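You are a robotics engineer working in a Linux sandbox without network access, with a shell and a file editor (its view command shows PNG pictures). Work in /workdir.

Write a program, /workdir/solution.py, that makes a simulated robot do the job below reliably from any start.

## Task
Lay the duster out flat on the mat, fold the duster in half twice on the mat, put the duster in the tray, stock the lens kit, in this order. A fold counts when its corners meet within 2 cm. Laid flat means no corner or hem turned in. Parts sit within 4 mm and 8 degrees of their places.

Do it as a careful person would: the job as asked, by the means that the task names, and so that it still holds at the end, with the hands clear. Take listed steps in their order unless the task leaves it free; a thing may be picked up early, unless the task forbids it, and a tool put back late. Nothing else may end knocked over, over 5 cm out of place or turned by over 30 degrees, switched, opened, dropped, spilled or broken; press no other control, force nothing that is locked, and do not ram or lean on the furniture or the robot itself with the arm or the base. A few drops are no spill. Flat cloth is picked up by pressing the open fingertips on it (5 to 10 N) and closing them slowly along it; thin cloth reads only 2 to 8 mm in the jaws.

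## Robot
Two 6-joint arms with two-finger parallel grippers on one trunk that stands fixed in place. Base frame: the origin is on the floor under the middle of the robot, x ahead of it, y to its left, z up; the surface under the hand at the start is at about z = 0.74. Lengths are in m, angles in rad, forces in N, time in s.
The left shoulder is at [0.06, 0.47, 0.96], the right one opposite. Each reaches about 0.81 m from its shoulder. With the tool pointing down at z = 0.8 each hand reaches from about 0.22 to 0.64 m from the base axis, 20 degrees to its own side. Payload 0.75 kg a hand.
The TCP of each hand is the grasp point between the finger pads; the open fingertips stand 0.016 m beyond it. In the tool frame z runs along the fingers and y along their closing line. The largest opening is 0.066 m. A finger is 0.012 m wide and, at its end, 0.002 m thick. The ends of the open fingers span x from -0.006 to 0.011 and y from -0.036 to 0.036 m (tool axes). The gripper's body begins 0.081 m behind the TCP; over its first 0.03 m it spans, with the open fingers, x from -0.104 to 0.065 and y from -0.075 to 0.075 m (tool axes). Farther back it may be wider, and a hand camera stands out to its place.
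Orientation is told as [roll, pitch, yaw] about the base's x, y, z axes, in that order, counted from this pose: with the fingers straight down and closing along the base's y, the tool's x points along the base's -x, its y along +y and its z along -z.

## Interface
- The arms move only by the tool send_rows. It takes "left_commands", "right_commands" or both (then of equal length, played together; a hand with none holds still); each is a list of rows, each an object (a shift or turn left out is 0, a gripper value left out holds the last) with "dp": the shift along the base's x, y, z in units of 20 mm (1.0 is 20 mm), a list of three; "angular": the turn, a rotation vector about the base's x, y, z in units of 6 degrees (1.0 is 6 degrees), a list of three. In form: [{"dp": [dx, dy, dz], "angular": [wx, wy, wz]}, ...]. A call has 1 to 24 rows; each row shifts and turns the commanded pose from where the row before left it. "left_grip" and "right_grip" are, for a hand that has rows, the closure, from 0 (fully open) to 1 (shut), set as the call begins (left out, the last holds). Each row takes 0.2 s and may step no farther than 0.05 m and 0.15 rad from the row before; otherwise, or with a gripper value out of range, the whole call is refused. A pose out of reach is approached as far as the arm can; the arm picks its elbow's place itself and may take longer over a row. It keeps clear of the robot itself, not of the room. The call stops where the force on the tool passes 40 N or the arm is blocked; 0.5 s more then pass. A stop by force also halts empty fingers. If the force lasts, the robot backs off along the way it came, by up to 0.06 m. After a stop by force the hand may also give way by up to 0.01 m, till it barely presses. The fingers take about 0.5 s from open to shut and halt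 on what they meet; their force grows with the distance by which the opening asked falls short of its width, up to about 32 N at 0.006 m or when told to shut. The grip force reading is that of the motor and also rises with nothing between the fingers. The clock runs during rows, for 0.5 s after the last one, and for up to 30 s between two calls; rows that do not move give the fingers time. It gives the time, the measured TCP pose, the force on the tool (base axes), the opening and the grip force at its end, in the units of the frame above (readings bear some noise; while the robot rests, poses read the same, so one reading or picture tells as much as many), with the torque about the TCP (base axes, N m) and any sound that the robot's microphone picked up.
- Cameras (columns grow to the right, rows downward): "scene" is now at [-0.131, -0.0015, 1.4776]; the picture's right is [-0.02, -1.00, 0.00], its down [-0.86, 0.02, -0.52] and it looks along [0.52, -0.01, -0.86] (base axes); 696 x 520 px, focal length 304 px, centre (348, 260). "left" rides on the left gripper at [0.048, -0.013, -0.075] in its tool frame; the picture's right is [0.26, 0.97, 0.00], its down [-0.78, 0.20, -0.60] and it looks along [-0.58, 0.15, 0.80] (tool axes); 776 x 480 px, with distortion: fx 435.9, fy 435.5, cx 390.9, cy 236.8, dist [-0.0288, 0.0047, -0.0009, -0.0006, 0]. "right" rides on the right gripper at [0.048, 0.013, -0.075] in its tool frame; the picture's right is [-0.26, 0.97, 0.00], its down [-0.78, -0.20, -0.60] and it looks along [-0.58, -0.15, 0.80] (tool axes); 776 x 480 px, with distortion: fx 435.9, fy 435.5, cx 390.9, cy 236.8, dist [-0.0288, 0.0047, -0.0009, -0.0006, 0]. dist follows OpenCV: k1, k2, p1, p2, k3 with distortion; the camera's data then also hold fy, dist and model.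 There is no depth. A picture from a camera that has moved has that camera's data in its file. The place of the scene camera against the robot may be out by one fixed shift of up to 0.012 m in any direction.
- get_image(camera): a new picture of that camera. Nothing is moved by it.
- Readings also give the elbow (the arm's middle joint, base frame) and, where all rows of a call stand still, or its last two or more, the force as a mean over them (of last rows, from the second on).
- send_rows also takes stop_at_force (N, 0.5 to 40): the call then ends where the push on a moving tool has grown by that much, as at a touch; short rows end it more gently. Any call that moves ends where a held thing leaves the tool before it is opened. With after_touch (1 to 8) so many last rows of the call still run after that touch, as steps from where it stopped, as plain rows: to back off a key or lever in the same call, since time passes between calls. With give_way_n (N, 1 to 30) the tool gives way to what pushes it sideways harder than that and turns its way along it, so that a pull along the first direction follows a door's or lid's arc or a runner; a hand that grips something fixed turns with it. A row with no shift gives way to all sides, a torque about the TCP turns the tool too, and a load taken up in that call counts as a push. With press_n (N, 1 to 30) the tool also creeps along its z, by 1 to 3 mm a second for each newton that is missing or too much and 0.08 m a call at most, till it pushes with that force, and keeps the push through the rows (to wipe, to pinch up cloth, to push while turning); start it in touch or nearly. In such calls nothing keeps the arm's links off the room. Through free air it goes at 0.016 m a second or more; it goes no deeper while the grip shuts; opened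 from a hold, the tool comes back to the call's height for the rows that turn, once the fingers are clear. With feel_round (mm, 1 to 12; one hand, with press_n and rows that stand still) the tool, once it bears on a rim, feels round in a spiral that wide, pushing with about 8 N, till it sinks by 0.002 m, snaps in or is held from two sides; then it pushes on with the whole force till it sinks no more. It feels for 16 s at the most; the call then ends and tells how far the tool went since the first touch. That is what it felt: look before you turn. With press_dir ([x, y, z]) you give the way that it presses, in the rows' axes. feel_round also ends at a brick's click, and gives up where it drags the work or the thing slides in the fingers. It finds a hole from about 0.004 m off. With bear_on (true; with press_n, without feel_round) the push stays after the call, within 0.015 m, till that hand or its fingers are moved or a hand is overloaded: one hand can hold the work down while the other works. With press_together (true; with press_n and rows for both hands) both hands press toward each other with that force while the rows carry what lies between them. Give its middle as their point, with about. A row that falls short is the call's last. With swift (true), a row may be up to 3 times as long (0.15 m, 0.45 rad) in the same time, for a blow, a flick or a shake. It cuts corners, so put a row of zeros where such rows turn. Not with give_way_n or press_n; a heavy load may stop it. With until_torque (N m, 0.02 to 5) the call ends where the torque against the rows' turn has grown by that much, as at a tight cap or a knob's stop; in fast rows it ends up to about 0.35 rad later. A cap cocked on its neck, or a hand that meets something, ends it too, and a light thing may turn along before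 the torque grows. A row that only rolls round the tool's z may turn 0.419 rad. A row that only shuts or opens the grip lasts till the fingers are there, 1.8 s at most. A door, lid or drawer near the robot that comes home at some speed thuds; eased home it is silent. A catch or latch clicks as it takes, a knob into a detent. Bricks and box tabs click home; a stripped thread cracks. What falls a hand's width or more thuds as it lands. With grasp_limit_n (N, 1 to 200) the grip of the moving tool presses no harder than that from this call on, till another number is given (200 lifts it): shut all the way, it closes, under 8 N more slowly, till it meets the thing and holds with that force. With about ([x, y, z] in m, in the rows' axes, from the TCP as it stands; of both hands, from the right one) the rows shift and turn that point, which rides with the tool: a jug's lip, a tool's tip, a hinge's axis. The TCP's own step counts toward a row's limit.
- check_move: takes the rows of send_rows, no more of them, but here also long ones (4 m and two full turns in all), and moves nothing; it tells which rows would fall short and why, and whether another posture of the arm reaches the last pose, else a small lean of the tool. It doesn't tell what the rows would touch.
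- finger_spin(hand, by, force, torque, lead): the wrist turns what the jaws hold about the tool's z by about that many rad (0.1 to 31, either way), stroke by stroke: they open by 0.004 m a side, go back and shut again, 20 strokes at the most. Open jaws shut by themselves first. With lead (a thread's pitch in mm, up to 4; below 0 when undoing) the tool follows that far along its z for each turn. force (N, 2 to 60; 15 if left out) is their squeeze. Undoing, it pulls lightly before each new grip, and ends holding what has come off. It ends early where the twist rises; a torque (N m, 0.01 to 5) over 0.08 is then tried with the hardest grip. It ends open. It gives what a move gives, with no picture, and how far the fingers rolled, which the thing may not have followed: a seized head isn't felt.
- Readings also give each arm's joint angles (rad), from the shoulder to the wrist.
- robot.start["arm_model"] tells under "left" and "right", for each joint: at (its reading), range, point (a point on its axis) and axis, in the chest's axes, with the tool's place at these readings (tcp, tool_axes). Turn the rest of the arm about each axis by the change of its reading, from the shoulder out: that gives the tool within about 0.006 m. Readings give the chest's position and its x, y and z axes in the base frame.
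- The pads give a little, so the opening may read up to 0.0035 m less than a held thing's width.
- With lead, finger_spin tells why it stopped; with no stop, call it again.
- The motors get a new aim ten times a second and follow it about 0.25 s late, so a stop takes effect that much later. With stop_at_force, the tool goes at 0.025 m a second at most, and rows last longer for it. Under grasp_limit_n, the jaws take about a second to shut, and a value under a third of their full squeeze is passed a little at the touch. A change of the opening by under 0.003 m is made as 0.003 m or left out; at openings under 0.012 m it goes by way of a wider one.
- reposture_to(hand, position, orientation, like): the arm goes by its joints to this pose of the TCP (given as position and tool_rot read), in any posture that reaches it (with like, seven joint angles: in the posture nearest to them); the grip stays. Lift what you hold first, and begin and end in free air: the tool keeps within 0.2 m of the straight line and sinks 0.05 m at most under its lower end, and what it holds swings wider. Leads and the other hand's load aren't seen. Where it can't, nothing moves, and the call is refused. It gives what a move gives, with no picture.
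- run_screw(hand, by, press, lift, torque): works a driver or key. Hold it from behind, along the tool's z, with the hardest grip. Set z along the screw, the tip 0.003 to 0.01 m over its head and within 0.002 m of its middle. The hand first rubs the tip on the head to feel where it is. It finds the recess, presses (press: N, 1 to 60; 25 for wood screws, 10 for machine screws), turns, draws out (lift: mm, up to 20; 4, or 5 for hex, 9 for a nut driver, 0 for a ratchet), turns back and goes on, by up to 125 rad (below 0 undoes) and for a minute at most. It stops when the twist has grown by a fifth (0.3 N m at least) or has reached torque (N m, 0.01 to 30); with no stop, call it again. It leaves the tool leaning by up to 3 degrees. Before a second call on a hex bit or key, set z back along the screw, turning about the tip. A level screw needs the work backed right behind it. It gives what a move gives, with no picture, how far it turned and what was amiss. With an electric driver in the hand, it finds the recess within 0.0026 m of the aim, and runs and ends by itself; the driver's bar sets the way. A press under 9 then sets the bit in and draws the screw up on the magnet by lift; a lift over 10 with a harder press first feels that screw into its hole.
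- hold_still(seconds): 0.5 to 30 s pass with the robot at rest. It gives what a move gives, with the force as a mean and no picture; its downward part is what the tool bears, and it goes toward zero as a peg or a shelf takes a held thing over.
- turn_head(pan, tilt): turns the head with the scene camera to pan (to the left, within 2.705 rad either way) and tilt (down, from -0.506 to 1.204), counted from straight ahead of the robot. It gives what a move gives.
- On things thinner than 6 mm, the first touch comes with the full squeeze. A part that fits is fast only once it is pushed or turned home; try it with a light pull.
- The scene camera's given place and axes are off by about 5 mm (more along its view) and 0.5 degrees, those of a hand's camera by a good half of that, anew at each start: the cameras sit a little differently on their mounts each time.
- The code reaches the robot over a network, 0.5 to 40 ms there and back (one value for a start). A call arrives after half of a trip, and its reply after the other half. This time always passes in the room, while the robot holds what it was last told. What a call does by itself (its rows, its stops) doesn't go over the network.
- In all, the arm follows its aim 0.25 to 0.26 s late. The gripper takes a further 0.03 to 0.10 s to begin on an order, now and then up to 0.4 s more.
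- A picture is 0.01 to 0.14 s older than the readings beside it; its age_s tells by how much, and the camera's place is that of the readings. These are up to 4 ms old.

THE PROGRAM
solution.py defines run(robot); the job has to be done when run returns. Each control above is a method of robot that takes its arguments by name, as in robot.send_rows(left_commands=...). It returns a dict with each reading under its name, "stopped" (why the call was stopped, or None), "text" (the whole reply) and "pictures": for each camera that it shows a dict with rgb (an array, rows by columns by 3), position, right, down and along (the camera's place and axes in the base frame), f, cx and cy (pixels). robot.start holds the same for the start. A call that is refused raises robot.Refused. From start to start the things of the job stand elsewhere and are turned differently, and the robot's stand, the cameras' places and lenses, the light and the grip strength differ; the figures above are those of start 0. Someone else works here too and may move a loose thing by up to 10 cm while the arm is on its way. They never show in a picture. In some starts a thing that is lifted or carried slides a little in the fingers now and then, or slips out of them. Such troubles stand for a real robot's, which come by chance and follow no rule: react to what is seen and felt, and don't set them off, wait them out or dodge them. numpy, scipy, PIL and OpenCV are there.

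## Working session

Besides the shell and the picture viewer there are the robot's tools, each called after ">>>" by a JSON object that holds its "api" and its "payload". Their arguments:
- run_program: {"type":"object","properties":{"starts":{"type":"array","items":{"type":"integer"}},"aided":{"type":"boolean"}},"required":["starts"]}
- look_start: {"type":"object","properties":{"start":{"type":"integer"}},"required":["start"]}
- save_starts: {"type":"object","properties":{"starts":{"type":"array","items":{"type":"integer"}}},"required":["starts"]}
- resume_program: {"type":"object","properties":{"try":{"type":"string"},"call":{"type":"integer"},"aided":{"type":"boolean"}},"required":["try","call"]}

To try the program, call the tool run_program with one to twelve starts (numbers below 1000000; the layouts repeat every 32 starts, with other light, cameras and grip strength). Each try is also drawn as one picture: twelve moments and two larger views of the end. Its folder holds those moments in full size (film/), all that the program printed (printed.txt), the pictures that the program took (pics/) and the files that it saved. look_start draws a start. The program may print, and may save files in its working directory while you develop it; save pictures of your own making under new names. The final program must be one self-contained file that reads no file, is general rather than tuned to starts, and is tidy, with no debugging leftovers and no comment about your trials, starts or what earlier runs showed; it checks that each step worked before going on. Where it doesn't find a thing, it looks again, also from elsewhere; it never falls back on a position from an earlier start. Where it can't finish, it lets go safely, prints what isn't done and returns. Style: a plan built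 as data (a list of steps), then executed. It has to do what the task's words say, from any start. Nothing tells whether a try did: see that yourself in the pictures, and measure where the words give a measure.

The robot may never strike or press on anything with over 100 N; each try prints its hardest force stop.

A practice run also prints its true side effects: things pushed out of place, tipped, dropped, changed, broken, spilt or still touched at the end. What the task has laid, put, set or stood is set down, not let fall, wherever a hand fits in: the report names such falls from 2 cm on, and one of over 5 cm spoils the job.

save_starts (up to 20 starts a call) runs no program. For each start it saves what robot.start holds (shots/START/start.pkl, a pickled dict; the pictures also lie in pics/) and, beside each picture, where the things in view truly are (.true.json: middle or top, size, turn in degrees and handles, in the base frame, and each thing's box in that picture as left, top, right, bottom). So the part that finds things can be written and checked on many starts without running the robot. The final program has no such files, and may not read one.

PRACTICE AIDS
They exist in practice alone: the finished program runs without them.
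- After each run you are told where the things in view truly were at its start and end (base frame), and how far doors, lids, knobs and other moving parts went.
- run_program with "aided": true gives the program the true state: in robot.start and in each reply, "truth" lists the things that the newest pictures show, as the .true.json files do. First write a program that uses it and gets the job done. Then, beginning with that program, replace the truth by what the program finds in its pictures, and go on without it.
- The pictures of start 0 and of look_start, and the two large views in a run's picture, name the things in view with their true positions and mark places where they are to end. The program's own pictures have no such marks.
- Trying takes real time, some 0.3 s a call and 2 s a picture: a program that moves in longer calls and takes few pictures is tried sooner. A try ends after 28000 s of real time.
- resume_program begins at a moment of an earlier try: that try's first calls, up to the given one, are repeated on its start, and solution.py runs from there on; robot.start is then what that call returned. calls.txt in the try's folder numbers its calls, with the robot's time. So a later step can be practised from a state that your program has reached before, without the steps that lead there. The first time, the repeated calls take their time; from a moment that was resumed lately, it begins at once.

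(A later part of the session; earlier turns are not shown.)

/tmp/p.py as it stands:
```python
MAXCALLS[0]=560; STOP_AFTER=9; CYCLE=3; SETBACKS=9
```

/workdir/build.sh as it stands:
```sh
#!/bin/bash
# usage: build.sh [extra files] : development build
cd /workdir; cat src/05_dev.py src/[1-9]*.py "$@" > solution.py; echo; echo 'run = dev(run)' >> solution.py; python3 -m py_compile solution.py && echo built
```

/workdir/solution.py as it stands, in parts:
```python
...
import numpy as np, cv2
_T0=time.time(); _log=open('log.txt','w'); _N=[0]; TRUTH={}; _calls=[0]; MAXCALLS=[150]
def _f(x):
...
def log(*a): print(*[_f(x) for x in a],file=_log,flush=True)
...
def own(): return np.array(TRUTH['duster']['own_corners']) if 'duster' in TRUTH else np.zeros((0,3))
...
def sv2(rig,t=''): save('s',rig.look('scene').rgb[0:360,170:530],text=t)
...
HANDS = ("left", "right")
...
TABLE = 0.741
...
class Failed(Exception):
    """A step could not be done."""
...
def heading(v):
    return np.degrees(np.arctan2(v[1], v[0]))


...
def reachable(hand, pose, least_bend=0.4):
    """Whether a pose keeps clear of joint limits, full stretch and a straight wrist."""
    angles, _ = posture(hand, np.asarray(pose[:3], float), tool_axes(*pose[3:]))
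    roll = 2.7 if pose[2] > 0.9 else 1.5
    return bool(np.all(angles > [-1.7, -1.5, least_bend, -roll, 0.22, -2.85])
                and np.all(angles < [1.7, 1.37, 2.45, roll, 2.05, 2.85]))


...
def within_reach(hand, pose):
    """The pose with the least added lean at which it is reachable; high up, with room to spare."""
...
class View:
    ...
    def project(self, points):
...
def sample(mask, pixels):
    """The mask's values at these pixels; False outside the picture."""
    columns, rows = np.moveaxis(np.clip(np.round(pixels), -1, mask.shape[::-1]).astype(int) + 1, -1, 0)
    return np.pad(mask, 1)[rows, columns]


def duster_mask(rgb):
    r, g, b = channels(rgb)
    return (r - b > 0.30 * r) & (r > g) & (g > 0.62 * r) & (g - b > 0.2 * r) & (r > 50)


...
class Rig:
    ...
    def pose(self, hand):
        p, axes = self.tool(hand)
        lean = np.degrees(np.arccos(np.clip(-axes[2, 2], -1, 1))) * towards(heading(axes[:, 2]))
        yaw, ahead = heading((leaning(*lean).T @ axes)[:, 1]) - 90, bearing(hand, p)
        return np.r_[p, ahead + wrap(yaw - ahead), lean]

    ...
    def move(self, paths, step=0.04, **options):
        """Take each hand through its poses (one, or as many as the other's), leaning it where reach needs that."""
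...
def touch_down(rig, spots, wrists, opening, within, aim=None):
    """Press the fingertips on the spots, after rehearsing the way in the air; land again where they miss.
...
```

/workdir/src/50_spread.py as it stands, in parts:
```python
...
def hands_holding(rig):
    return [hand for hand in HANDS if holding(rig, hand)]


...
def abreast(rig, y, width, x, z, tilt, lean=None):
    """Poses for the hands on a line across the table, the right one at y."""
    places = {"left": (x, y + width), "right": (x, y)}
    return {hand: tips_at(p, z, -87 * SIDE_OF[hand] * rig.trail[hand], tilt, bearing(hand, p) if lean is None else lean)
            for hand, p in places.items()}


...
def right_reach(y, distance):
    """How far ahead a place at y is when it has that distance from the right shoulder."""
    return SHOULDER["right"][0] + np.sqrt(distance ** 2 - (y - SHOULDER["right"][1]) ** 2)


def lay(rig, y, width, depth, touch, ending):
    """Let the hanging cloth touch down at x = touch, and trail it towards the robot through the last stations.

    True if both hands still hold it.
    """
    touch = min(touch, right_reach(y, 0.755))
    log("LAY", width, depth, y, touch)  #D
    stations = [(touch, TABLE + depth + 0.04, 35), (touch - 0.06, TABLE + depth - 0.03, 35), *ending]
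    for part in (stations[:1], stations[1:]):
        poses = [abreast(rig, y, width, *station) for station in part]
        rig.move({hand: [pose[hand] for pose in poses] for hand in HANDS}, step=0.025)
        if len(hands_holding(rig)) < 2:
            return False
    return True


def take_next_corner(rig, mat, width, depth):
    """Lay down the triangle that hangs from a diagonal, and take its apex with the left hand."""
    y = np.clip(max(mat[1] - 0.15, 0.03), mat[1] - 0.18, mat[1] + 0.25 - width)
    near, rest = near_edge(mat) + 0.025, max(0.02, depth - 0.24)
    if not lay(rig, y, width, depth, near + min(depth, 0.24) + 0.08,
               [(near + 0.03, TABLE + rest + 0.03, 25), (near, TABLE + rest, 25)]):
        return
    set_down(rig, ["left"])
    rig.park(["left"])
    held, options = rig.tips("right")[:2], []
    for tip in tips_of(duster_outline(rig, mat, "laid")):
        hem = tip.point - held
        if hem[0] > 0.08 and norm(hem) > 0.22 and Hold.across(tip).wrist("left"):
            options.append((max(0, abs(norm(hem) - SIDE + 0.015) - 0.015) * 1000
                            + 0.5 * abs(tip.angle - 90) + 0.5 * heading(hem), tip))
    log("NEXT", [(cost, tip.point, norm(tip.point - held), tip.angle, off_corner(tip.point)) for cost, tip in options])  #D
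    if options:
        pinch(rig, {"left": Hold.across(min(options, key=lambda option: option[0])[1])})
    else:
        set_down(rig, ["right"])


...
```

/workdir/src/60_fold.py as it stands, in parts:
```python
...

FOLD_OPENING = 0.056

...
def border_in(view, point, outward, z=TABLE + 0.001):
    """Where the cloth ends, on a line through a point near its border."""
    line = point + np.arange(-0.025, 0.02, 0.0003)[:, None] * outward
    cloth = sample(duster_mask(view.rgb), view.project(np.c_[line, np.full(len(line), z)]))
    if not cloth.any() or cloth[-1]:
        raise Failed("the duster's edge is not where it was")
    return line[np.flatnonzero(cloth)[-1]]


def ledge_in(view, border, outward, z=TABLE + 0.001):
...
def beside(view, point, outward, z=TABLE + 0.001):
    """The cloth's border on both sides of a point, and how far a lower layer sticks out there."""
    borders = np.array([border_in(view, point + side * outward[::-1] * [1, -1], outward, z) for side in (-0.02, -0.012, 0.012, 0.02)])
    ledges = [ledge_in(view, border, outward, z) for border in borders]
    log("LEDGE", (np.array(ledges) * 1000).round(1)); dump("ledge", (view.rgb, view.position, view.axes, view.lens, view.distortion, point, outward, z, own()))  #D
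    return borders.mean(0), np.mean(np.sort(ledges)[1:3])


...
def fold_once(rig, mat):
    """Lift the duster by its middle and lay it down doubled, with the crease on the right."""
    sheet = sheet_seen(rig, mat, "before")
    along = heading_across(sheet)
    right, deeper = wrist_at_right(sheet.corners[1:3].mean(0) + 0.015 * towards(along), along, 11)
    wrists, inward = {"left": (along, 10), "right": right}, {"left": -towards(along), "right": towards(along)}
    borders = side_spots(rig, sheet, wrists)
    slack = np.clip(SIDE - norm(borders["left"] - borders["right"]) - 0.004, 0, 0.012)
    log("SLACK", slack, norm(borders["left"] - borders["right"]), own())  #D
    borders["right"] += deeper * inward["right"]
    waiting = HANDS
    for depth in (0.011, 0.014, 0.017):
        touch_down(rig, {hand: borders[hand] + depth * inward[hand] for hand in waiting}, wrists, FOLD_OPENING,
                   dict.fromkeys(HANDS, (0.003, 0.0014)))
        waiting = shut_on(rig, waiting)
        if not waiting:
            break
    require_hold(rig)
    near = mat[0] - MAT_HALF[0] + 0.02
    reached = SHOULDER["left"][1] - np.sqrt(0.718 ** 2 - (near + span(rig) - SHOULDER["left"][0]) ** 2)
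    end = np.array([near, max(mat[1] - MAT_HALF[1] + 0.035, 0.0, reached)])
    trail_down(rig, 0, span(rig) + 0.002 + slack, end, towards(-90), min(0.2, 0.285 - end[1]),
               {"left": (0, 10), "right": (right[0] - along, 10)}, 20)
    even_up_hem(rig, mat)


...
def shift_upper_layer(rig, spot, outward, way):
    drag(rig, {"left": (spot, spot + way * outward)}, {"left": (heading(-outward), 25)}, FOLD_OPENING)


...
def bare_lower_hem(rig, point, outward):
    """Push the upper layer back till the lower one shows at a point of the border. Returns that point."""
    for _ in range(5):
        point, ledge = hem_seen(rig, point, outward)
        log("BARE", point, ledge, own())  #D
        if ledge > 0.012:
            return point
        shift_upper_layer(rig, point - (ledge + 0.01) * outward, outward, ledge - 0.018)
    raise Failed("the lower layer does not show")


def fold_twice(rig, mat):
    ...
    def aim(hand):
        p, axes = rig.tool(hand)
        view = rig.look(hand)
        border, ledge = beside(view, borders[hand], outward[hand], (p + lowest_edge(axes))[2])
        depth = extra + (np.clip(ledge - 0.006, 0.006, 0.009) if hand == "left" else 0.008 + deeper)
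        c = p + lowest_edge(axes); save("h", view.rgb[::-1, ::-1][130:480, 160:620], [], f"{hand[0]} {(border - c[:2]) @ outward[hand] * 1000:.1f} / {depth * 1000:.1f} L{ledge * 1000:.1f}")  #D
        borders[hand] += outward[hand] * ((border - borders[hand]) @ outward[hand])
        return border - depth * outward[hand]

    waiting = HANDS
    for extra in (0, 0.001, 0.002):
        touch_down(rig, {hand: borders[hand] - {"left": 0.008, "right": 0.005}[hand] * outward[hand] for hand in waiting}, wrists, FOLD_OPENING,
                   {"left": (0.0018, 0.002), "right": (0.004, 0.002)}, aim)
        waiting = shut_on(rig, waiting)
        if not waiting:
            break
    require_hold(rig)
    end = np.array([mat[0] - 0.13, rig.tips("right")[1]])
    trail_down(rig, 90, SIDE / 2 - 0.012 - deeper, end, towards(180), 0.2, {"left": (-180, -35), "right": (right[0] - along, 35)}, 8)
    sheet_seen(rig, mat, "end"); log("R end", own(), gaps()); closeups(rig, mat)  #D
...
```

```bash
cd /workdir; python3 dev/f4.py 097 | cut -c1-330; for s in 35 42 47 6 45; do echo $s; grep -E "^(SLACK|SHUT|CLOSED)" runs/097_start$s/log.txt | cut -c1-230 | head -12; done | head -60
```

```text
3 l w1.9 miss[0.4, -0.7] rot[-0.3, 0.2, -0.2] F[-5.4, 2.7, 9.4] r w2.4 miss[1.1, -0.7] rot[0.1, 0.0, 0.0] F[-2.7, -2.5, 8.6] 
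    shut (19,2) (-16,3) (-22,-5) (16,-1) hung dz 3 0 down (2,2)(4,5) end (2,2)(4,4)
35 l w2.2 miss[-0.3, 0.0] rot[-0.0, 0.3, -0.2] F[-5.1, 2.8, 9.7] r w2.2 miss[-0.1, 0.2] rot[-0.2, 0.1, 0.5] F[-2.5, -3.6, 9.2] 
    shut (21,0) (-13,-8) (-35,-6) (23,-3) hung dz -7 29 down (7,-6)(-3,38) end (7,-4)(-3,38)
35 l w0.0 miss[1.3, -0.5] rot[-0.1, -0.1, -0.3] F[-4.0, 0.1, 8.9] r w2.2 miss[1.4, 1.3] rot[0.2, -0.6, 0.4] F[-4.4, -4.8, 9.7] l w2.2 miss[-1.3, 1.3] rot[0.0, 0.4, -0.3] F[-5.1, 2.2, 9.5] 
    shut (22,-1) (-29,3) (-21,3) (10,0) hung dz 34 5 down (-28,49)(-19,2) end (-28,49)(-19,1)
37 l w1.7 miss[1.1, -1.5] rot[-0.4, -0.4, -0.3] F[-5.4, 1.3, 9.4] r w2.2 miss[-0.8, -1.3] rot[-0.6, 0.5, -0.2] F[-4.3, -6.8, 10.1] 
    shut (13,2) (-17,5) (-17,-1) (20,-5) hung dz 0 -8 down (6,-2)(5,2) end (6,-2)(5,2)
37 l w2.2 miss[-0.4, 0.3] rot[0.2, -0.0, 0.1] F[-5.4, 2.3, 8.0] r w2.2 miss[0.9, -0.1] rot[-0.3, 0.2, -0.4] F[-4.3, -5.9, 10.1] 
    shut (16,5) (-16,4) (-18,1) (16,-4) hung dz 1 -4 down (3,-1)(5,1) end (3,-1)(4,1)
39 l w2.0 miss[1.0, -0.4] rot[0.2, -0.2, 0.0] F[-4.6, 2.0, 10.4] r w2.0 miss[-0.3, -1.1] rot[-0.1, 0.1, -0.2] F[-5.2, -6.2, 9.4] 
    shut (18,3) (-14,-1) (-19,1) (17,-1) hung dz -4 -3 down (-8,2)(-1,-3) end (-9,4)(1,-4)
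39 l w2.2 miss[-1.2, -0.5] rot[0.3, 0.1, -0.1] F[-3.9, 3.1, 10.3] r w2.2 miss[-1.3, 0.0] rot[-0.1, -0.0, -0.2] F[-2.8, -4.7, 9.9] 
    shut (20,-4) (-15,2) (-22,2) (44,-14) hung dz 2 -6 down (-13,7)(-3,-20) end (-13,6)(0,-19)
42 l w2.1 miss[0.2, 0.2] rot[-0.1, 0.2, 0.2] F[-4.2, 1.7, 9.9] r w2.1 miss[0.7, 1.0] rot[0.1, -0.1, 0.2] F[-5.6, -7.4, 7.7] 
    shut (21,6) (-15,-1) (-34,-3) (3,3) hung dz 0 30 down (7,20)(15,28) end (8,20)(16,28)
42 l w2.3 miss[-0.4, -0.3] rot[0.1, 0.1, -0.2] F[-4.7, 2.1, 10.0] r w2.3 miss[-0.8, -0.4] rot[-0.2, 0.4, 0.0] F[-3.0, -5.3, 8.9] 
    shut (33,8) (-26,7) (-17,-1) (18,3) hung dz -8 -4 down (16,-8)(11,-1) end (17,-6)(11,-1)
43 l w2.1 miss[0.3, -0.1] rot[0.1, 0.2, 0.3] F[-3.5, 2.5, 7.7] r w2.1 miss[1.2, 0.6] rot[0.2, -0.4, 0.4] F[-4.5, -3.6, 8.5] 
    shut (17,0) (-17,0) (-10,-5) (22,-3) hung dz -5 17 down (-2,3)(-1,16) end (-2,3)(-1,15)
44 l w2.2 miss[0.9, -1.0] rot[-0.2, -0.1, -0.0] F[-5.3, 2.5, 9.0] r w2.2 miss[-0.9, 0.1] rot[-0.3, 0.2, 0.1] F[-3.2, -4.2, 9.8] 
    shut (20,2) (-12,-1) (-20,-2) (17,-3) hung dz -3 -1 down (-3,-2)(1,-2) end (-4,-1)(1,-2)
44 l w2.2 miss[-0.4, 0.3] rot[0.4, 0.2, 0.0] F[-2.8, 0.0, 10.5] r w2.2 miss[0.3, -2.4] rot[-0.6, 0.5, -0.5] F[-2.3, -3.9, 10.8] 
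    shut (16,0) (-17,0) (-18,-1) (16,-2) hung dz 2 -2 down (-2,3)(-3,-1) end (-2,8)(0,-4)
45 l w1.8 miss[0.1, 0.1] rot[0.0, 0.2, 0.3] F[-4.3, 1.8, 11.6] r w2.2 miss[-1.2, 0.7] rot[-0.0, 0.3, -0.3] F[-2.0, -4.7, 9.4] 
    shut (21,2) (-17,1) (-18,-1) (17,-1) hung dz 9 -6 down (-3,11)(-1,-2) end (-4,12)(0,-2)
45 l w1.8 miss[-0.4, 0.3] rot[-0.1, 0.2, -0.3] F[-2.1, 2.0, 8.3] r w2.2 miss[0.9, -0.2] rot[-0.2, -0.1, -0.2] F[-4.2, -7.7, 8.4] 
    shut (23,6) (-16,-3) (-13,-6) (18,0) hung dz -29 -33 down (10,-33)(7,-13) end (9,-33)(7,-14)
47 l w1.3 miss[0.6, -0.6] rot[0.0, -0.3, 0.1] F[-5.9, 1.3, 6.6] r w2.2 miss[-1.1, 0.1] rot[-0.1, 0.2, 0.0] F[-5.4, -8.8, 11.3] 
    shut (20,2) (-12,-8) (-43,-8) (29,-3) hung dz 4 4 down (15,-6)(19,10) end (14,-6)(19,11)
48 l w2.2 miss[-0.6, 1.2] rot[0.3, -0.1, -0.3] F[-4.1, 2.5, 7.5] r w2.2 miss[-0.2, -0.8] rot[-0.2, -0.1, 0.3] F[-2.3, -3.9, 8.9] 
    shut (19,2) (-16,2) (-20,1) (15,-2) hung dz -3 -4 down (-1,-4)(3,-2) end (-1,-3)(3,-1)
6 l w2.0 miss[1.1, -0.3] rot[-0.2, -0.0, -0.0] F[-5.5, 0.4, 8.5] r w0.0 miss[0.4, -2.6] rot[-0.3, 0.4, -0.0] F[-2.8, -5.1, 8.8] r w1.7 miss[0.8, 0.2] rot[0.3, 0.1, -0.2] F[-3.6, -5.8, 9.1] 
    shut (44,12) (-18,6) (-19,5) (22,7) hung dz -23 -4 down (6,-15)(10,11) end (4,-12)(10,11)
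6 l w2.0 miss[-0.1, -0.1] rot[0.0, 0.1, 0.0] F[-2.5, 0.9, 11.1] r w0.0 miss[-0.5, -2.6] rot[-0.7, 0.7, -0.4] F[-2.5, -4.5, 9.0] r w2.0 miss[-0.7, -0.2] rot[0.0, 0.3, -0.5] F[-5.3, -6.6, 10.5] 
    shut (16,0) (-19,10) (-9,8) (30,-5) hung dz 3 -42 down (-17,8)(-18,-30) end (-18,8)(-18,-30)
35
SLACK 0.0 0.3124 [[0.598, 0.239, 0.747], [0.599, -0.078, 0.741], [0.285, -0.077, 0.741], [0.291, 0.231, 0.754]]
CLOSED 167 left 0.0024 7.6
CLOSED 167 right 0.0048 21.8
SHUT 169 left 0.0022 6.7 [0.443, 0.235, 0.745] -1.2 [[0.585, 0.231, 0.745], [0.564, -0.083, 0.741], [0.308, -0.08, 0.741], [0.312, 0.231, 0.754]]
SHUT 170 right 0.0022 32.5 [0.442, -0.056, 0.752] 4.8 [[0.585, 0.231, 0.745], [0.564, -0.084, 0.741], [0.308, -0.08, 0.741], [0.312, 0.231, 0.754]]
SLACK 0.0 0.3133 [[0.292, -0.081, 0.749], [0.286, 0.227, 0.741], [0.6, 0.236, 0.744], [0.597, -0.078, 0.756]]
CLOSED 325 left 0.0 8.7
CLOSED 325 right 0.0022 9.1
SHUT 327 left 0.0 9.2 [0.442, 0.234, 0.745] -0.9 [[0.305, -0.088, 0.748], [0.286, 0.224, 0.741], [0.598, 0.23, 0.744], [0.574, -0.083, 0.755]]
SHUT 328 right 0.0022 8.8 [0.445, -0.062, 0.745] 1.7 [[0.305, -0.088, 0.748], [0.287, 0.223, 0.741], [0.598, 0.23, 0.744], [0.574, -0.083, 0.755]]
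CLOSED 336 left 0.0022 10.2
SHUT 338 left 0.0022 10.1 [0.445, 0.231, 0.745] -0.9 [[0.302, -0.081, 0.747], [0.308, 0.226, 0.741], [0.571, 0.239, 0.748], [0.576, -0.075, 0.756]]
42
SLACK 0.0008 0.3112 [[0.275, 0.01, 0.75], [0.586, 0.002, 0.741], [0.585, 0.318, 0.741], [0.274, 0.319, 0.752]]
CLOSED 376 left 0.0021 8.8
CLOSED 376 right 0.0078 2.2
SHUT 378 left 0.0021 8.7 [0.435, 0.316, 0.747] -0.7 [[0.278, 0.013, 0.75], [0.552, -0.001, 0.741], [0.57, 0.317, 0.741], [0.295, 0.325, 0.751]]
SHUT 379 right 0.0021 14.8 [0.441, 0.025, 0.747] 1.2 [[0.278, 0.013, 0.75], [0.552, -0.001, 0.741], [0.57, 0.317, 0.741], [0.295, 0.325, 0.751]]
SLACK 0.0008 0.3112 [[0.59, 0.0, 0.745], [0.276, 0.006, 0.744], [0.278, 0.318, 0.741], [0.589, 0.298, 0.741]]
CLOSED 526 left 0.0031 4.9
CLOSED 526 right 0.0029 4.2
SHUT 528 left 0.0023 4.1 [0.439, 0.311, 0.748] -2.4 [[0.573, -0.001, 0.745], [0.294, 0.009, 0.744], [0.311, 0.326, 0.741], [0.563, 0.305, 0.744]]
SHUT 529 right 0.0023 2.8 [0.443, 0.022, 0.747] 2.6 [[0.573, -0.001, 0.745], [0.294, 0.009, 0.744], [0.311, 0.326, 0.741], [0.563, 0.305, 0.744]]
47
SLACK 0.0 0.3143 [[0.279, 0.315, 0.747], [0.275, 0.008, 0.741], [0.589, -0.004, 0.743], [0.591, 0.311, 0.741]]
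CLOSED 319 left 0.0014 23.1
CLOSED 319 right 0.0023 9.2
SHUT 321 left 0.0013 23.1 [0.438, 0.312, 0.748] -1.4 [[0.299, 0.317, 0.746], [0.304, 0.005, 0.741], [0.546, -0.012, 0.744], [0.579, 0.303, 0.741]]
SHUT 322 right 0.0022 8.8 [0.436, 0.018, 0.745] 1.9 [[0.299, 0.317, 0.746], [0.304, 0.005, 0.741], [0.546, -0.012, 0.744], [0.579, 0.303, 0.741]]
6
SLACK 0.0 0.3161 [[0.585, 0.32, 0.741], [0.587, 0.006, 0.747], [0.271, 0.004, 0.741], [0.27, 0.312, 0.749]]
CLOSED 149 left 0.002 10.5
CLOSED 149 right 0.0 8.5
SHUT 151 left 0.002 11.0 [0.427, 0.319, 0.747] -0.9 [[0.567, 0.327, 0.741], [0.588, 0.012, 0.747], [0.279, 0.013, 0.741], [0.315, 0.325, 0.748]]
SHUT 152 right 0.0 8.4 [0.426, 0.029, 0.745] 0.7 [[0.567, 0.327, 0.741], [0.588, 0.012, 0.747], [0.279, 0.013, 0.741], [0.315, 0.325, 0.748]]
CLOSED 160 right 0.0017 32.7
SHUT 162 right 0.0017 33.6 [0.429, 0.027, 0.745] 3.2 [[0.567, 0.326, 0.741], [0.568, 0.011, 0.747], [0.293, 0.011, 0.741], [0.314, 0.324, 0.748]]
CLOSED 246 left 0.002 11.5
CLOSED 246 right 0.002 33.1
SHUT 248 left 0.002 11.7 [0.447, 0.143, 0.748] -0.7 [[0.569, 0.163, 0.741], [0.305, 0.149, 0.741], [0.324, 0.158, 0.741], [0.56, 0.145, 0.748]]
SHUT 249 right 0.002 33.0 [0.435, 0.022, 0.748] 2.5 [[0.569, 0.163, 0.741], [0.305, 0.149, 0.741], [0.324, 0.158, 0.741], [0.56, 0.145, 0.748]]
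SLACK 0.0 0.3168 [[0.586, 0.313, 0.741], [0.27, 0.313, 0.744], [0.271, 0.004, 0.745], [0.585, -0.001, 0.741]]
45
SLACK 0.0 0.3146 [[0.275, 0.006, 0.741], [0.59, 0.006, 0.743], [0.586, 0.32, 0.743], [0.272, 0.319, 0.741]]
CLOSED 185 left 0.0018 26.1
CLOSED 185 right 0.0022 9.9
SHUT 187 left 0.0018 26.1 [0.431, 0.317, 0.747] -2.7 [[0.292, 0.005, 0.742], [0.572, 0.005, 0.743], [0.569, 0.321, 0.746], [0.293, 0.321, 0.741]]
SHUT 188 right 0.0022 9.3 [0.432, 0.024, 0.745] 1.8 [[0.292, 0.005, 0.742], [0.572, 0.005, 0.743], [0.569, 0.321, 0.746], [0.293, 0.321, 0.741]]
CLOSED 268 left 0.0025 25.7
CLOSED 268 right 0.0025 3.3
SHUT 270 left 0.0022 26.1 [0.448, 0.142, 0.749] 0.2 [[0.324, 0.159, 0.743], [0.321, 0.163, 0.741], [0.596, 0.143, 0.741], [0.587, 0.149, 0.742]]
SHUT 271 right 0.0025 3.0 [0.443, 0.02, 0.748] 0.6 [[0.324, 0.159, 0.743], [0.321, 0.163, 0.741], [0.596, 0.143, 0.741], [0.587, 0.149, 0.742]]
SLACK 0.0 0.3131 [[0.597, 0.017, 0.742], [0.285, 0.014, 0.745], [0.297, 0.324, 0.741], [0.597, 0.304, 0.76]]
CLOSED 433 left 0.005 5.4
CLOSED 433 right 0.0029 6.7
```

```bash
cd /workdir; grep -E "^(ROUND|DRAW|SQUARE|SHEET|LAY|OVER|STROKES|TROUBLE|FAILED|CAL|HEMS|NEXT)" runs/097_start40/log.txt | cut -c1-230 | head -90
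```

```text
CAL [0.5227, 0.2389] {'scene': [-0.001, -0.0067, 0.0, -0.0035, -0.0043, 0.008, -0.0, 0.0, -0.0], 'left': [-0.0059, -0.0001, -0.0024, 0.0176, -0.0422, 0.0166, 0.0023, 0.0014, -0.0007], 'right': [-0.0123, -0.0048, -0.0012, 0.0291, -
ROUND 16.0 15 [] 0
ROUND 36.3 32 ['left'] 0
ROUND 65.6 52 ['right'] 0
ROUND 87.3 69 ['left', 'right'] 0
LAY 0.3921 0.1983 0.0889 0.5676
NEXT [[50.7992, [0.519, 0.275], 0.2606, 84.6862, [1, 12]]]
ROUND 138.2 103 ['left', 'right'] 0
LAY 0.2627 0.294 0.0879 0.5687
OVER [[0.469, 0.347, 0.741], [0.263, 0.372, 0.744], [0.277, 0.078, 0.793], [0.376, 0.165, 0.758]]
ROUND 156.9 113 [] 0
HEMS []
ROUND 173.0 125 ['left'] 0
ROUND 195.9 140 ['left', 'right'] 0
LAY 0.3798 0.2138 0.0889 0.5676
NEXT [[72.271, [0.516, 0.271], 0.256, 129.5483, [3, 18]]]
ROUND 230.2 165 ['left', 'right'] 0
LAY 0.2651 0.279 0.0879 0.5687
OVER [[0.521, 0.382, 0.744], [0.477, 0.078, 0.75], [0.283, 0.09, 0.807], [0.267, 0.37, 0.767]]
ROUND 248.5 175 [] 0
SQUARE 0.3032 [0.166, 0.15] [[0.325, 0.101], [0.38, 0.4]] 1.196
HEMS [[42.2811, [[0, 8], [1, 14]], [True, False]]]
ROUND 270.7 190 ['left'] 0
ROUND 289.3 205 ['left', 'right'] 0
LAY 0.3749 0.1902 0.0889 0.5676
NEXT [[39.9972, [0.53, 0.275], 0.2702, 94.8913, [1, 22]]]
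ROUND 324.0 227 ['left', 'right'] 0
LAY 0.2725 0.33 0.0879 0.5687
OVER [[0.428, 0.327, 0.741], [0.267, 0.366, 0.776], [0.263, 0.064, 0.774], [0.447, 0.057, 0.741]]
ROUND 343.4 238 [] 0
HEMS []
ROUND 367.6 254 ['left'] 0
ROUND 389.2 269 ['left', 'right'] 0
LAY 0.39 0.1685 0.0889 0.5676
NEXT [[56.7864, [0.523, 0.265], 0.2604, 108.8686, [2, 6]]]
ROUND 428.1 300 ['left', 'right'] 0
ROUND 438.8 307 ['right'] 0
ROUND 502.3 360 ['left'] 0
ROUND 523.3 376 ['left', 'right'] 0
LAY 0.3777 0.2452 0.0889 0.5676
NEXT []
ROUND 543.7 389 [] 0
HEMS []
ROUND 564.1 404 ['left'] 0
ROUND 594.8 423 ['right'] 0
ROUND 617.0 440 ['left', 'right'] 0
LAY 0.3838 0.195 0.0889 0.5676
NEXT [[34.9507, [0.518, 0.301], 0.2796, 97.982, [1, 15]]]
ROUND 651.1 461 ['left', 'right'] 0
LAY 0.2781 0.313 0.0879 0.5687
OVER [[0.262, 0.063, 0.77], [0.262, 0.379, 0.751], [0.453, 0.364, 0.741], [0.442, 0.069, 0.741]]
ROUND 670.4 472 [] 0
SQUARE 0.2898 [0.13, 0.163] [[0.324, 0.087], [0.324, 0.379]] 0.9681
DRAW [[0.172, 0.005], [0.204, -0.021]]
STROKES {'left': [[0.468, 0.349], [0.528, 0.35]], 'right': [[0.439, 0.088], [0.511, 0.081]]}
DRAW False
SHEET flat? [[0.504, 0.365], [0.537, 0.053], [0.247, 0.068], [0.25, 0.386]] [0.314, 0.29, 0.318, 0.255] [0.01, 0.008, 0.006, 0.029] 0.0208 [[2, 51], [3, 15], [0, 44], [1, 25]]
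ROUND 693.7 488 [] 0
HEMS [[70.2198, [[2, 61], [3, 10]], [True, False]]]
ROUND 710.1 500 ['left'] 0
ROUND 730.7 516 ['left', 'right'] 0
LAY 0.4018 0.1704 0.0872 0.5695
NEXT [[53.1062, [0.516, 0.291], 0.2747, 124.8665, [2, 7]]]
ROUND 762.1 537 ['left', 'right'] 0
ROUND 772.4 544 ['left'] 0
```

```bash
cd /workdir; ls -d runs/*_start30 runs/*_start62 runs/*_start8 runs/*_start40 runs/*_start2 runs/*_start9 runs/*_start34 runs/*_start41 2>/dev/null | tr '\n' ' '; for d in $(ls -d runs/*_start30 runs/*_start62 2>/dev/null | tail -3); do echo $d; grep -E "^(ROUND|DONE|LAY|OVER)" $d/log.txt | cut -c1-160 | head -24; done; cat src/75*
```

```text
runs/006_start2 runs/007_start2 runs/010_start2 runs/012_start2 runs/018_start2 runs/018_start30 runs/021_start2 runs/021_start30 runs/021_start8 runs/022_start2 runs/022_start30 runs/022_start8 runs/036_start30 runs/036_start8 runs/037_start30 runs/037_start8 runs/038_start2 runs/038_start30 runs/038_start8 runs/039_start30 runs/039_start8 runs/039_start9 runs/067_start2 runs/067_start30 runs/067_start8 runs/069_start2 runs/069_start30 runs/069_start8 runs/070_start2 runs/070_start30 runs/070_start8 runs/071_start2 runs/071_start30 runs/071_start8 runs/072_start2 runs/072_start30 runs/072_start8 runs/072_start9 runs/083_start40 runs/083_start41 runs/083_start62 runs/097_start40 runs/071_start30
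ROUND 15.9 15 [] 0
ROUND 39.1 30 ['left'] 0
ROUND 69.0 51 ['right'] 0
ROUND 90.7 67 ['left', 'right'] 0
LAY 0.3682 0.2 0.1316 0.5162
ROUND 130.4 92 ['left', 'right'] 0
LAY 0.2659 0.3007 0.1306 0.5175
OVER [[0.461, 0.396, 0.75], [0.219, 0.405, 0.769], [0.221, 0.113, 0.779], [0.423, 0.093, 0.741]]
ROUND 149.1 103 [] 0
ROUND 154.0 107 [] 0
ROUND 179.2 126 ['left', 'right'] 1
LAY 0.2438 0.2844 0.1306 0.5175
OVER [[0.217, 0.411, 0.753], [0.436, 0.392, 0.741], [0.424, 0.081, 0.741], [0.233, 0.108, 0.74]]
ROUND 196.8 136 [] 1
ROUND 201.1 140 [] 1
ROUND 207.3 148 [] 2
ROUND 217.3 157 [] 3
ROUND 257.2 187 ['left'] 3
ROUND 346.2 264 [] 0
ROUND 367.4 281 ['left'] 0
ROUND 416.4 318 ['right'] 0
ROUND 441.1 338 ['left', 'right'] 0
LAY 0.389 0.1595 0.1316 0.5162
ROUND 496.0 379 ['left', 'right'] 0
runs/072_start30
ROUND 16.0 15 [] 0
ROUND 39.1 30 ['left'] 0
ROUND 67.9 50 ['right'] 0
ROUND 106.3 83 ['left', 'right'] 0
LAY 0.3795 0.2144 0.1314 0.5164
ROUND 160.3 121 ['left', 'right'] 0
LAY 0.2819 0.3029 0.1304 0.5177
OVER [[0.44, 0.423, 0.748], [0.209, 0.419, 0.757], [0.224, 0.105, 0.778], [0.433, 0.117, 0.741]]
ROUND 179.0 131 [] 0
DONE lay the duster out flat 281.3 205 [[307.0, 311.0, 445.0], 0.96, 0.757]
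ROUND 335.5 249 [] 0
ROUND 341.2 257 [] 1
ROUND 350.4 266 [] 2
ROUND 359.9 275 [] 3
ROUND 385.6 292 ['left'] 3
ROUND 430.9 330 ['right'] 0
ROUND 466.1 351 ['left'] 0
ROUND 487.7 368 ['left', 'right'] 0
LAY 0.4088 0.2063 0.1227 0.5277
ROUND 527.2 394 ['left', 'right'] 0
LAY 0.2924 0.2868 0.1304 0.5177
OVER [[0.209, 0.45, 0.763], [0.465, 0.425, 0.747], [0.435, 0.112, 0.741], [0.214, 0.14, 0.744]]
ROUND 543.6 402 [] 0
ROUND 631.6 466 [] 0
runs/083_start62
ROUND 15.8 15 [] 0
ROUND 35.8 33 ['left'] 0
ROUND 64.6 53 ['right'] 0
ROUND 86.3 70 ['left', 'right'] 0
LAY 0.3921 0.208 0.1323 0.5152
ROUND 121.5 96 ['left', 'right'] 0
LAY 0.2816 0.2907 0.1313 0.5165
OVER [[0.454, 0.43, 0.741], [0.426, 0.128, 0.742], [0.226, 0.134, 0.812], [0.209, 0.432, 0.749]]
ROUND 140.4 106 [] 0
ROUND 162.2 120 ['left'] 0
ROUND 181.9 136 ['left', 'right'] 0
LAY 0.3864 0.1953 0.1323 0.5152
ROUND 221.7 164 ['left', 'right'] 0
LAY 0.2674 0.2849 0.1313 0.5165
OVER [[0.469, 0.412, 0.748], [0.224, 0.424, 0.772], [0.214, 0.117, 0.777], [0.403, 0.106, 0.741]]
ROUND 240.4 174 [] 0
ROUND 267.1 193 ['left', 'right'] 1
LAY 0.2661 0.2983 0.1313 0.5165
OVER [[0.223, 0.424, 0.743], [0.43, 0.435, 0.741], [0.45, 0.123, 0.741], [0.214, 0.114, 0.75]]
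ROUND 283.5 203 [] 1
DONE lay the duster out flat 410.7 295 [[315.0, 317.0, 443.0], 0.95, 0.751]
DONE fold the duster once 466.4 339 [[7.0, 317.0, 317.0], 0.5, 0.753]
ROUND 566.8 421 [] 0
ROUND 606.4 444 ['left'] 0


# ---------------------------------------------------------------- seeing the lens kit

@dataclass
class Part:
    """A round part, made of bands (top, radius at the bottom, radius at the top, colour) from its foot up.

    hole is the place of its hole, to the left of the rack's middle; it is held at one of the heights grips,
    with the force squeeze.
    """
    name: str
    hole: float
    grips: tuple
    squeeze: float
    bands: list

    @property
    def radius(self):
        return self.bands[0][1]

    @property
    def height(self):
        return self.bands[-1][0]

    def slices(self, spacing):
        """Rows of (height, radius, slope, band), about that far apart."""
        rows, bottom = [], 0
        for band, (top, lower, upper, _) in enumerate(self.bands):
            count = max(1, round((top - bottom) / spacing))
            rows += [(bottom + share * (top - bottom), lower + share * (upper - lower), (upper - lower) / (top - bottom), band)
                     for share in (np.arange(count) + 0.5) / count]
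            bottom = top
        return np.array(rows)


WHITE, BLUE, BLACK, BROWN = (200, 190, 165), (38, 57, 76), (25, 26, 20), (95, 70, 45)
RED, TEAL = (135, 38, 28), (31, 63, 53)
KIT = [
    Part("lens spray bottle", 0.0797, (0.045, 0.054), 25,
         [(0.0283, 0.016, 0.016, None), (0.054, 0.0164, 0.0164, BLUE), (0.0622, 0.016, 0.016, WHITE),
          (0.0716, 0.016, 0.009, WHITE), (0.095, 0.009, 0.009, BLUE)]),
    Part("lens brush", 0.029, (0.047, 0.058), 25,
         [(0.0682, 0.008, 0.008, BLACK), (0.0785, 0.0066, 0.0066, None), (0.095, 0.0056, 0.008, BROWN),
          (0.1, 0.008, 0.0053, BROWN)]),
    Part("air blower", -0.026, (0.04,), 14,
         [(0.045, 0.021, 0.021, RED), (0.0645, 0.021, 0.008, RED), (0.099, 0.0045, 0.0023, BLACK)]),
    Part("swab tube", -0.0832, (0.045, 0.06), 22,
         [(0.0294, 0.012, 0.012, TEAL), (0.0514, 0.0123, 0.0123, TEAL), (0.0636, 0.012, 0.012, TEAL),
          (0.0782, 0.012, 0.012, WHITE), (0.08, 0.012, 0.0102, None)]),
]
RACK_TOP, HOLE_FLOOR, HOLE_EDGE = 0.764, 0.744, 0.0023
RACK_HALF = np.array([0.032, 0.108])


def facing(view, feet, axes):
    """For parts with these feet and axes: the ways to the camera and sideways, and the camera's distance and height."""
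    sight = view.position - feet
    height = np.sum(sight * axes, axis=-1, keepdims=True)
    front = sight - height * axes
    distance = norm(front, axis=-1, keepdims=True)
    return front / distance, np.cross(axes, front / distance), distance, height


def colour_match(view, part, feet):
    """How much more like the part's colours the picture is where it would stand than beside that."""
    colours = log_colours(view, 0.5)
    front, side, _, _ = facing(view, feet, UP)
    scores, weights = [], []
    rows = part.slices(0.008)
    for band, (_, _, _, colour) in enumerate(part.bands):
        if colour is None:
            continue
        gap = colours - np.log(np.array(colour, np.float32) + 12)
        shade = gap.mean(2)
        likeness = np.exp(-(shade / 0.7) ** 2 - np.sum((gap - shade[..., None]) ** 2, axis=2) / 0.25 ** 2)
        z, radius = rows[rows[:, 3] == band, :2].T[..., None]
        left, *inside, right = [
            np.nan_to_num(read_at(likeness, view, feet[:, None] + z * UP + ahead * radius * front[:, None]
                                  + (across * radius + beyond) * side[:, None])).mean(1)
            for across, ahead, beyond in [(-1, 0, -0.005), (-0.55, 0.8, 0), (0, 1, 0), (0.55, 0.8, 0), (1, 0, 0.005)]]
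        scores.append(np.mean(inside, axis=0) - (left + right) / 2)
        weights.append(len(z) * (0.4 if colour == WHITE else 1))
    return np.average(scores, axis=0, weights=weights)


def axes_of(values):
    axes = np.c_[values[:, 3:5], np.ones(len(values))]
    return axes / norm(axes, axis=1, keepdims=True)


def part_in(view, part, foot, axis, spread, squeeze=1.0):
    """The part's foot and axis as its edges show them in a close view, and how well they show."""
    colours = log_colours(view)
    z, radius, slope, _ = part.slices(0.003).T
    rims = [(0, part.radius)] + [(top, upper) for top, _, upper, _ in part.bands[:-1]]
    rim_z, rim_radius = np.repeat(rims, 9, axis=0).T
    rim_angle = np.tile(np.linspace(-1.1, 1.1, 9), len(rims))

    def score(values, blur):
        feet, axes = values[:, :3], axes_of(values)
        front, side, distance, height = facing(view, feet, axes)
        grazing = np.arccos(np.clip((radius + slope * (height - z)) / distance, -1, 1))
        angles = np.c_[grazing, -grazing, np.tile(rim_angle, (len(values), 1))][..., None]
        outward = np.cos(angles) * front[:, None] + squeeze * np.sin(angles) * side[:, None]
        points = feet[:, None] + np.r_[z, z, rim_z][:, None] * axes[:, None] + np.r_[radius, radius, rim_radius][:, None] * outward
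        across = blur * np.where(np.arange(len(points[0]))[:, None] < 2 * len(z), outward, axes[:, None])
        step = norm(read_at(colours, view, points + across) - read_at(colours, view, points - across), axis=-1)
        return np.nan_to_num(step / (step + 0.3), nan=0.25).mean(1)

    found, quality = fit(score, np.r_[foot, axis[:2] / axis[2]], spread, (max(0.0012, max(spread[:3]) / 2), 0.0003))
    return found[:3], axes_of(found[None])[0], quality


def placed(points, places):
    """Points of the rack's own frame, for each of its places (x, y, z, heading)."""
    x, y, z, angle = np.atleast_2d(places).T[..., None]
    c, s = towards(angle)
    return np.stack(np.broadcast_arrays(x + c * points[:, 0] - s * points[:, 1],
                                        y + s * points[:, 0] + c * points[:, 1], z), -1)


def rack_edges(inset):
    """Points of the rack's top that lie that far from the edges of its holes and its own."""
    ring = towards(np.arange(0, 360, 12)).T
    along = np.linspace(-0.9, 0.9, 16)
    border = [(side, s) for side in (-1, 1) for s in along] + [(s, side) for side in (-1, 1) for s in along[1::3]]
    return np.vstack([ring * (part.radius + HOLE_EDGE + inset) + [0, part.hole] for part in KIT]
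                     + [np.array(border) * (RACK_HALF - inset)])


def rack_match(view):
    """A function that scores places of the rack by how much lighter its top is than what borders on it."""
    light = log_colours(view, 0.6).mean(2)

    def score(places, blur):
        step = read_at(light, view, placed(rack_edges(blur), places)) - read_at(light, view, placed(rack_edges(-blur), places))
        return np.nan_to_num(step / (np.abs(step) + 0.15), nan=0.1).mean(1)

    return score


def rack_in(view, rack, spread):
    """The rack's place (x, y, z, heading) as a view shows it, and how well it shows."""
    return fit(rack_match(view), rack, spread, (max(0.001, max(spread[:3]) / 2), 0.0005))


def hole_of(part, rack):
    return placed(np.array([[0, part.hole]]), rack)[0, 0]


def find_rack(view, mat):
    """The rack's place anywhere to the right of the mat, or None."""
    places = grid_round([mat[0] + 0.08, mat[1] - 0.34, RACK_TOP, 0], [0.13, 0.13, 0, 15], [0.006, 0.006, 1, 5])
    score = rack_match(view)
    guess = places[np.argmax(np.concatenate([score(some, 0.004) for some in np.array_split(places, 8)]))]
    rack, quality = rack_in(view, guess, np.array([0.004, 0.004, 0.0001, 2]))
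    log("RACK", rack, quality, score(guess[None], 0.004))  #D
    return rack if score(guess[None], 0.004)[0] > 0.3 else None


def find_parts(views, rack, doubtful=()):
    """The likeliest foot of every part, on the table or in its hole; doubtful holds (part, foot) found wrong."""
    feet = grid_round([0.53, rack[1] - 0.13, TABLE], [0.29, 0.27, 0], [0.004, 0.003, 1])
    ahead, aside = ((feet[:, :2] - rack[:2]) @ np.c_[towards(rack[3]), towards(rack[3] + 90)]).T
    feet = feet[(ahead > RACK_HALF[0]) | (aside < -RACK_HALF[1]) | (ahead < -0.04)]
    found = {}
    for part in sorted(KIT, key=lambda part: -part.radius):
        places = np.vstack([grid_round(at(hole_of(part, rack), HOLE_FLOOR), [0.008, 0.006, 0], [0.004, 0.003, 1]), feet])
        taken = list(found.values()) + [foot for name, foot in doubtful if name == part.name]
        places = places[np.all([norm(places - foot, axis=1) > 0.028 for foot in taken + [np.zeros(3)]], axis=0)]
        scores = sum(np.maximum(colour_match(view, part, places), 0) for view in views)
        found[part.name] = places[np.argmax(scores)]
        log("PART", part.name, found[part.name], scores.max(), TRUTH.get(part.name, {}).get("centre"))  #D
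    return found
```

```bash
cd /workdir; cp -r src /tmp/src_bak_i; python3 - <<'E'
import re
p='src/60_fold.py'; s=open(p).read()
s=s.replace('FOLD_OPENING = 0.056','FOLD_OPENING, WIDE_OPENING = 0.046, 0.056')
s=s.replace('''    """Where the cloth ends, on a line through a point near its border."""
    line = point + np.arange(-0.025, 0.02, 0.0003)[:, None] * outward
    cloth = sample(duster_mask(view.rgb), view.project(np.c_[line, np.full(len(line), z)]))
    if not cloth.any() or cloth[-1]:
        raise Failed("the duster's edge is not where it was")
    return line[np.flatnonzero(cloth)[-1]]
''','''    """Where the cloth ends, on a line through a point near its border."""
    line = point + np.arange(-0.035, 0.035, 0.0003)[:, None] * outward
    cloth = sample(duster_mask(view.rgb), view.project(np.c_[line, np.full(len(line), z)]))
    ends = [i for i in np.flatnonzero(cloth[:-20]) if not cloth[i + 1:i + 21].any() and cloth[max(0, i - 20):i + 1].mean() > 0.5]
    if not ends:
        raise Failed("the duster's edge is not where it was")
    return min(line[ends], key=lambda end: norm(end - point))
''')
s=s.replace('for side in (-0.02, -0.012, 0.012, 0.02)','for side in (-0.016, -0.008, 0.008, 0.016)')
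s=s.replace('''    for depth in (0.011, 0.014, 0.017):
        touch_down(rig, {hand: borders[hand] + depth * inward[hand] for hand in waiting}, wrists, FOLD_OPENING,''','''    for depth, opening in [(0.011, FOLD_OPENING), (0.012, FOLD_OPENING + 0.004), (0.015, WIDE_OPENING)]:
        touch_down(rig, {hand: borders[hand] + depth * inward[hand] for hand in waiting}, wrists, opening,''')
s=s.replace('{"left": (heading(-outward), 25)}, FOLD_OPENING)','{"left": (heading(-outward), 25)}, WIDE_OPENING)')
s=s.replace('if ledge > 0.012:','if ledge > 0.014:').replace('ledge - 0.018)','ledge - 0.019)')
s=s.replace('np.clip(ledge - 0.006, 0.006, 0.009)','np.clip(ledge - 0.007, 0.0075, 0.0095)')
s=s.replace('''    for extra in (0, 0.001, 0.002):
        touch_down(rig, {hand: borders[hand] - {"left": 0.008, "right": 0.005}[hand] * outward[hand] for hand in waiting}, wrists, FOLD_OPENING,''','''    for extra, opening in [(0, FOLD_OPENING), (0.001, FOLD_OPENING + 0.004), (0.002, WIDE_OPENING)]:
        touch_down(rig, {hand: borders[hand] - {"left": 0.008, "right": 0.005}[hand] * outward[hand] for hand in waiting}, wrists, opening,''')
open(p,'w').write(s)

p='src/50_spread.py'; s=open(p).read()
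old=s[s.index('def lay(rig'):s.index('def take_next_corner')]
new='''def lay(rig, y, width, depth, touch, ending):
    """Let the hanging cloth touch down at x = touch, and trail it towards the robot through the last stations.

    Where the right hand falls far short of that, the cloth is swung out. True if both hands still hold it.
    """
    reached, hung = min(touch, right_reach(y, 0.755)), TABLE + depth
    log("LAY", width, depth, y, reached, touch)  #D
    if touch - reached > 0.08:
        parts = [([(reached - 0.14, hung + 0.04, 50)], 0.025),
                 ([(reached, hung + 0.025, 60), (reached, hung - 0.022, 60)], 0.048), (ending, 0.025)]
    else:
        parts = [([(reached, hung + 0.04, 35)], 0.025), ([(reached - 0.06, hung - 0.03, 35), *ending], 0.025)]
    for stations, step in parts:
        poses = [abreast(rig, y, width, *station) for station in stations]
        rig.move({hand: [pose[hand] for pose in poses] for hand in HANDS}, step=step)
        if len(hands_holding(rig)) < 2:
            return False
        if step > 0.03: sv2(rig, "swung"); log("SWUNG", own())  #D
    return True


'''
s=s.replace(old,new)
open(p,'w').write(s)
E
cat > /tmp/t.py <<'E'
exec(open('/workdir/solution.py').read().replace("_log=open('log.txt','w')","_log=open('/dev/null','w')"))
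class R: trail={'left':1,'right':1}
for y in (0.088,0.131):
  reached=right_reach(y,0.755)
  for st in [(reached-0.14,1.08,50),(reached,1.065,60),(reached,1.02,60),(reached,1.08,35)]:
    a=abreast(R,y,0.27,*st); print(y,np.round(st,3),[ (np.round(a[h],2)[3:], np.round(within_reach(h,a[h])[3:]), reachable(h,within_reach(h,a[h]),0.25)) for h in HANDS])
E
./build.sh; python3 /tmp/t.py; grep -n "resumed\|STOP_AFTER\|CYCLE" src/*.py dev/*.py | head
```

```text
built
0.088 [ 0.429  1.08  50.   ] [(array([-87.  ,  47.84, -14.54]), array([-87.,  48., -15.]), True), (array([87.  , 27.56, 41.72]), array([87., 30., 45.]), True)]
0.088 [ 0.569  1.065 60.   ] [(array([-87. ,  58.6, -12.9]), array([-87.,  59., -13.]), True), (array([87.  , 40.42, 44.34]), array([87., 48., 53.]), True)]
0.088 [ 0.569  1.02  60.   ] [(array([-87. ,  58.6, -12.9]), array([-87.,  53., -12.]), True), (array([87.  , 40.42, 44.34]), array([87., 44., 49.]), True)]
0.088 [ 0.569  1.08  35.   ] [(array([-87.  ,  34.18,  -7.53]), array([-87.,  34.,  -8.]), True), (array([87.  , 23.58, 25.87]), array([87., 50., 56.]), True)]
0.131 [ 0.377  1.08  50.   ] [(array([-87.  ,  48.86, -10.64]), array([-87.,  49., -11.]), True), (array([87.  , 23.33, 44.23]), array([87., 26., 50.]), True)]
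0.131 [ 0.517  1.065 60.   ] [(array([-87.  ,  59.33,  -8.96]), array([-87.,  57.,  -9.]), True), (array([87.  , 36.32, 47.76]), array([87., 44., 57.]), True)]
0.131 [ 0.517  1.02  60.   ] [(array([-87.  ,  59.33,  -8.96]), array([-87.,  53.,  -8.]), True), (array([87.  , 36.32, 47.76]), array([87., 40., 53.]), True)]
0.131 [ 0.517  1.08  35.   ] [(array([-87.  ,  34.61,  -5.23]), array([-87.,  35.,  -5.]), True), (array([87.  , 21.18, 27.86]), array([87., 45., 60.]), True)]
src/90_plan.py:41:            if index + 1 == STOP_AFTER: return []  #D
src/90_plan.py:42:            if index + 1 == CYCLE: index = -1  #D
dev/c.py:2:def resumed(robot):
dev/cal.py:3:print(f"""def resumed(robot):
dev/p1.py:14:    rig,mat=resumed(robot); rig.look('scene'); log('R C0',own())
dev/v1.py:6:    rig,mat=resumed(robot); sheet=sheet_seen(rig,mat,'once'); log('R C0',own()); c0=own()
dev/w1.py:2:    rig,mat=resumed(robot)
dev/w10.py:4:    rig,mat=resumed(robot); rig.look('scene'); c0=own(); log('R C0',c0)
dev/w11.py:4:    rig,mat=resumed(robot); rig.look('scene'); c0=own(); log('R C0',c0); h='left'
dev/w12.py:4:    rig,mat=resumed(robot); rig.look('scene'); c0=own(); log('R C0',c0)
```

```bash
cd /workdir; sed -i 's/(reached - 0.14, hung + 0.04, 50)/(reached - 0.14, hung + 0.04, 68)/; s/(reached, hung + 0.025, 60), (reached, hung - 0.022, 60)/(reached, hung + 0.025, 68), (reached, hung - 0.022, 68)/' src/50_spread.py; echo "MAXCALLS[0]=600; STOP_AFTER=99; CYCLE=99; SETBACKS=9" > /tmp/p.py; ./build.sh /tmp/p.py; python3 /tmp/t.py >/dev/null
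```

```text
built
```

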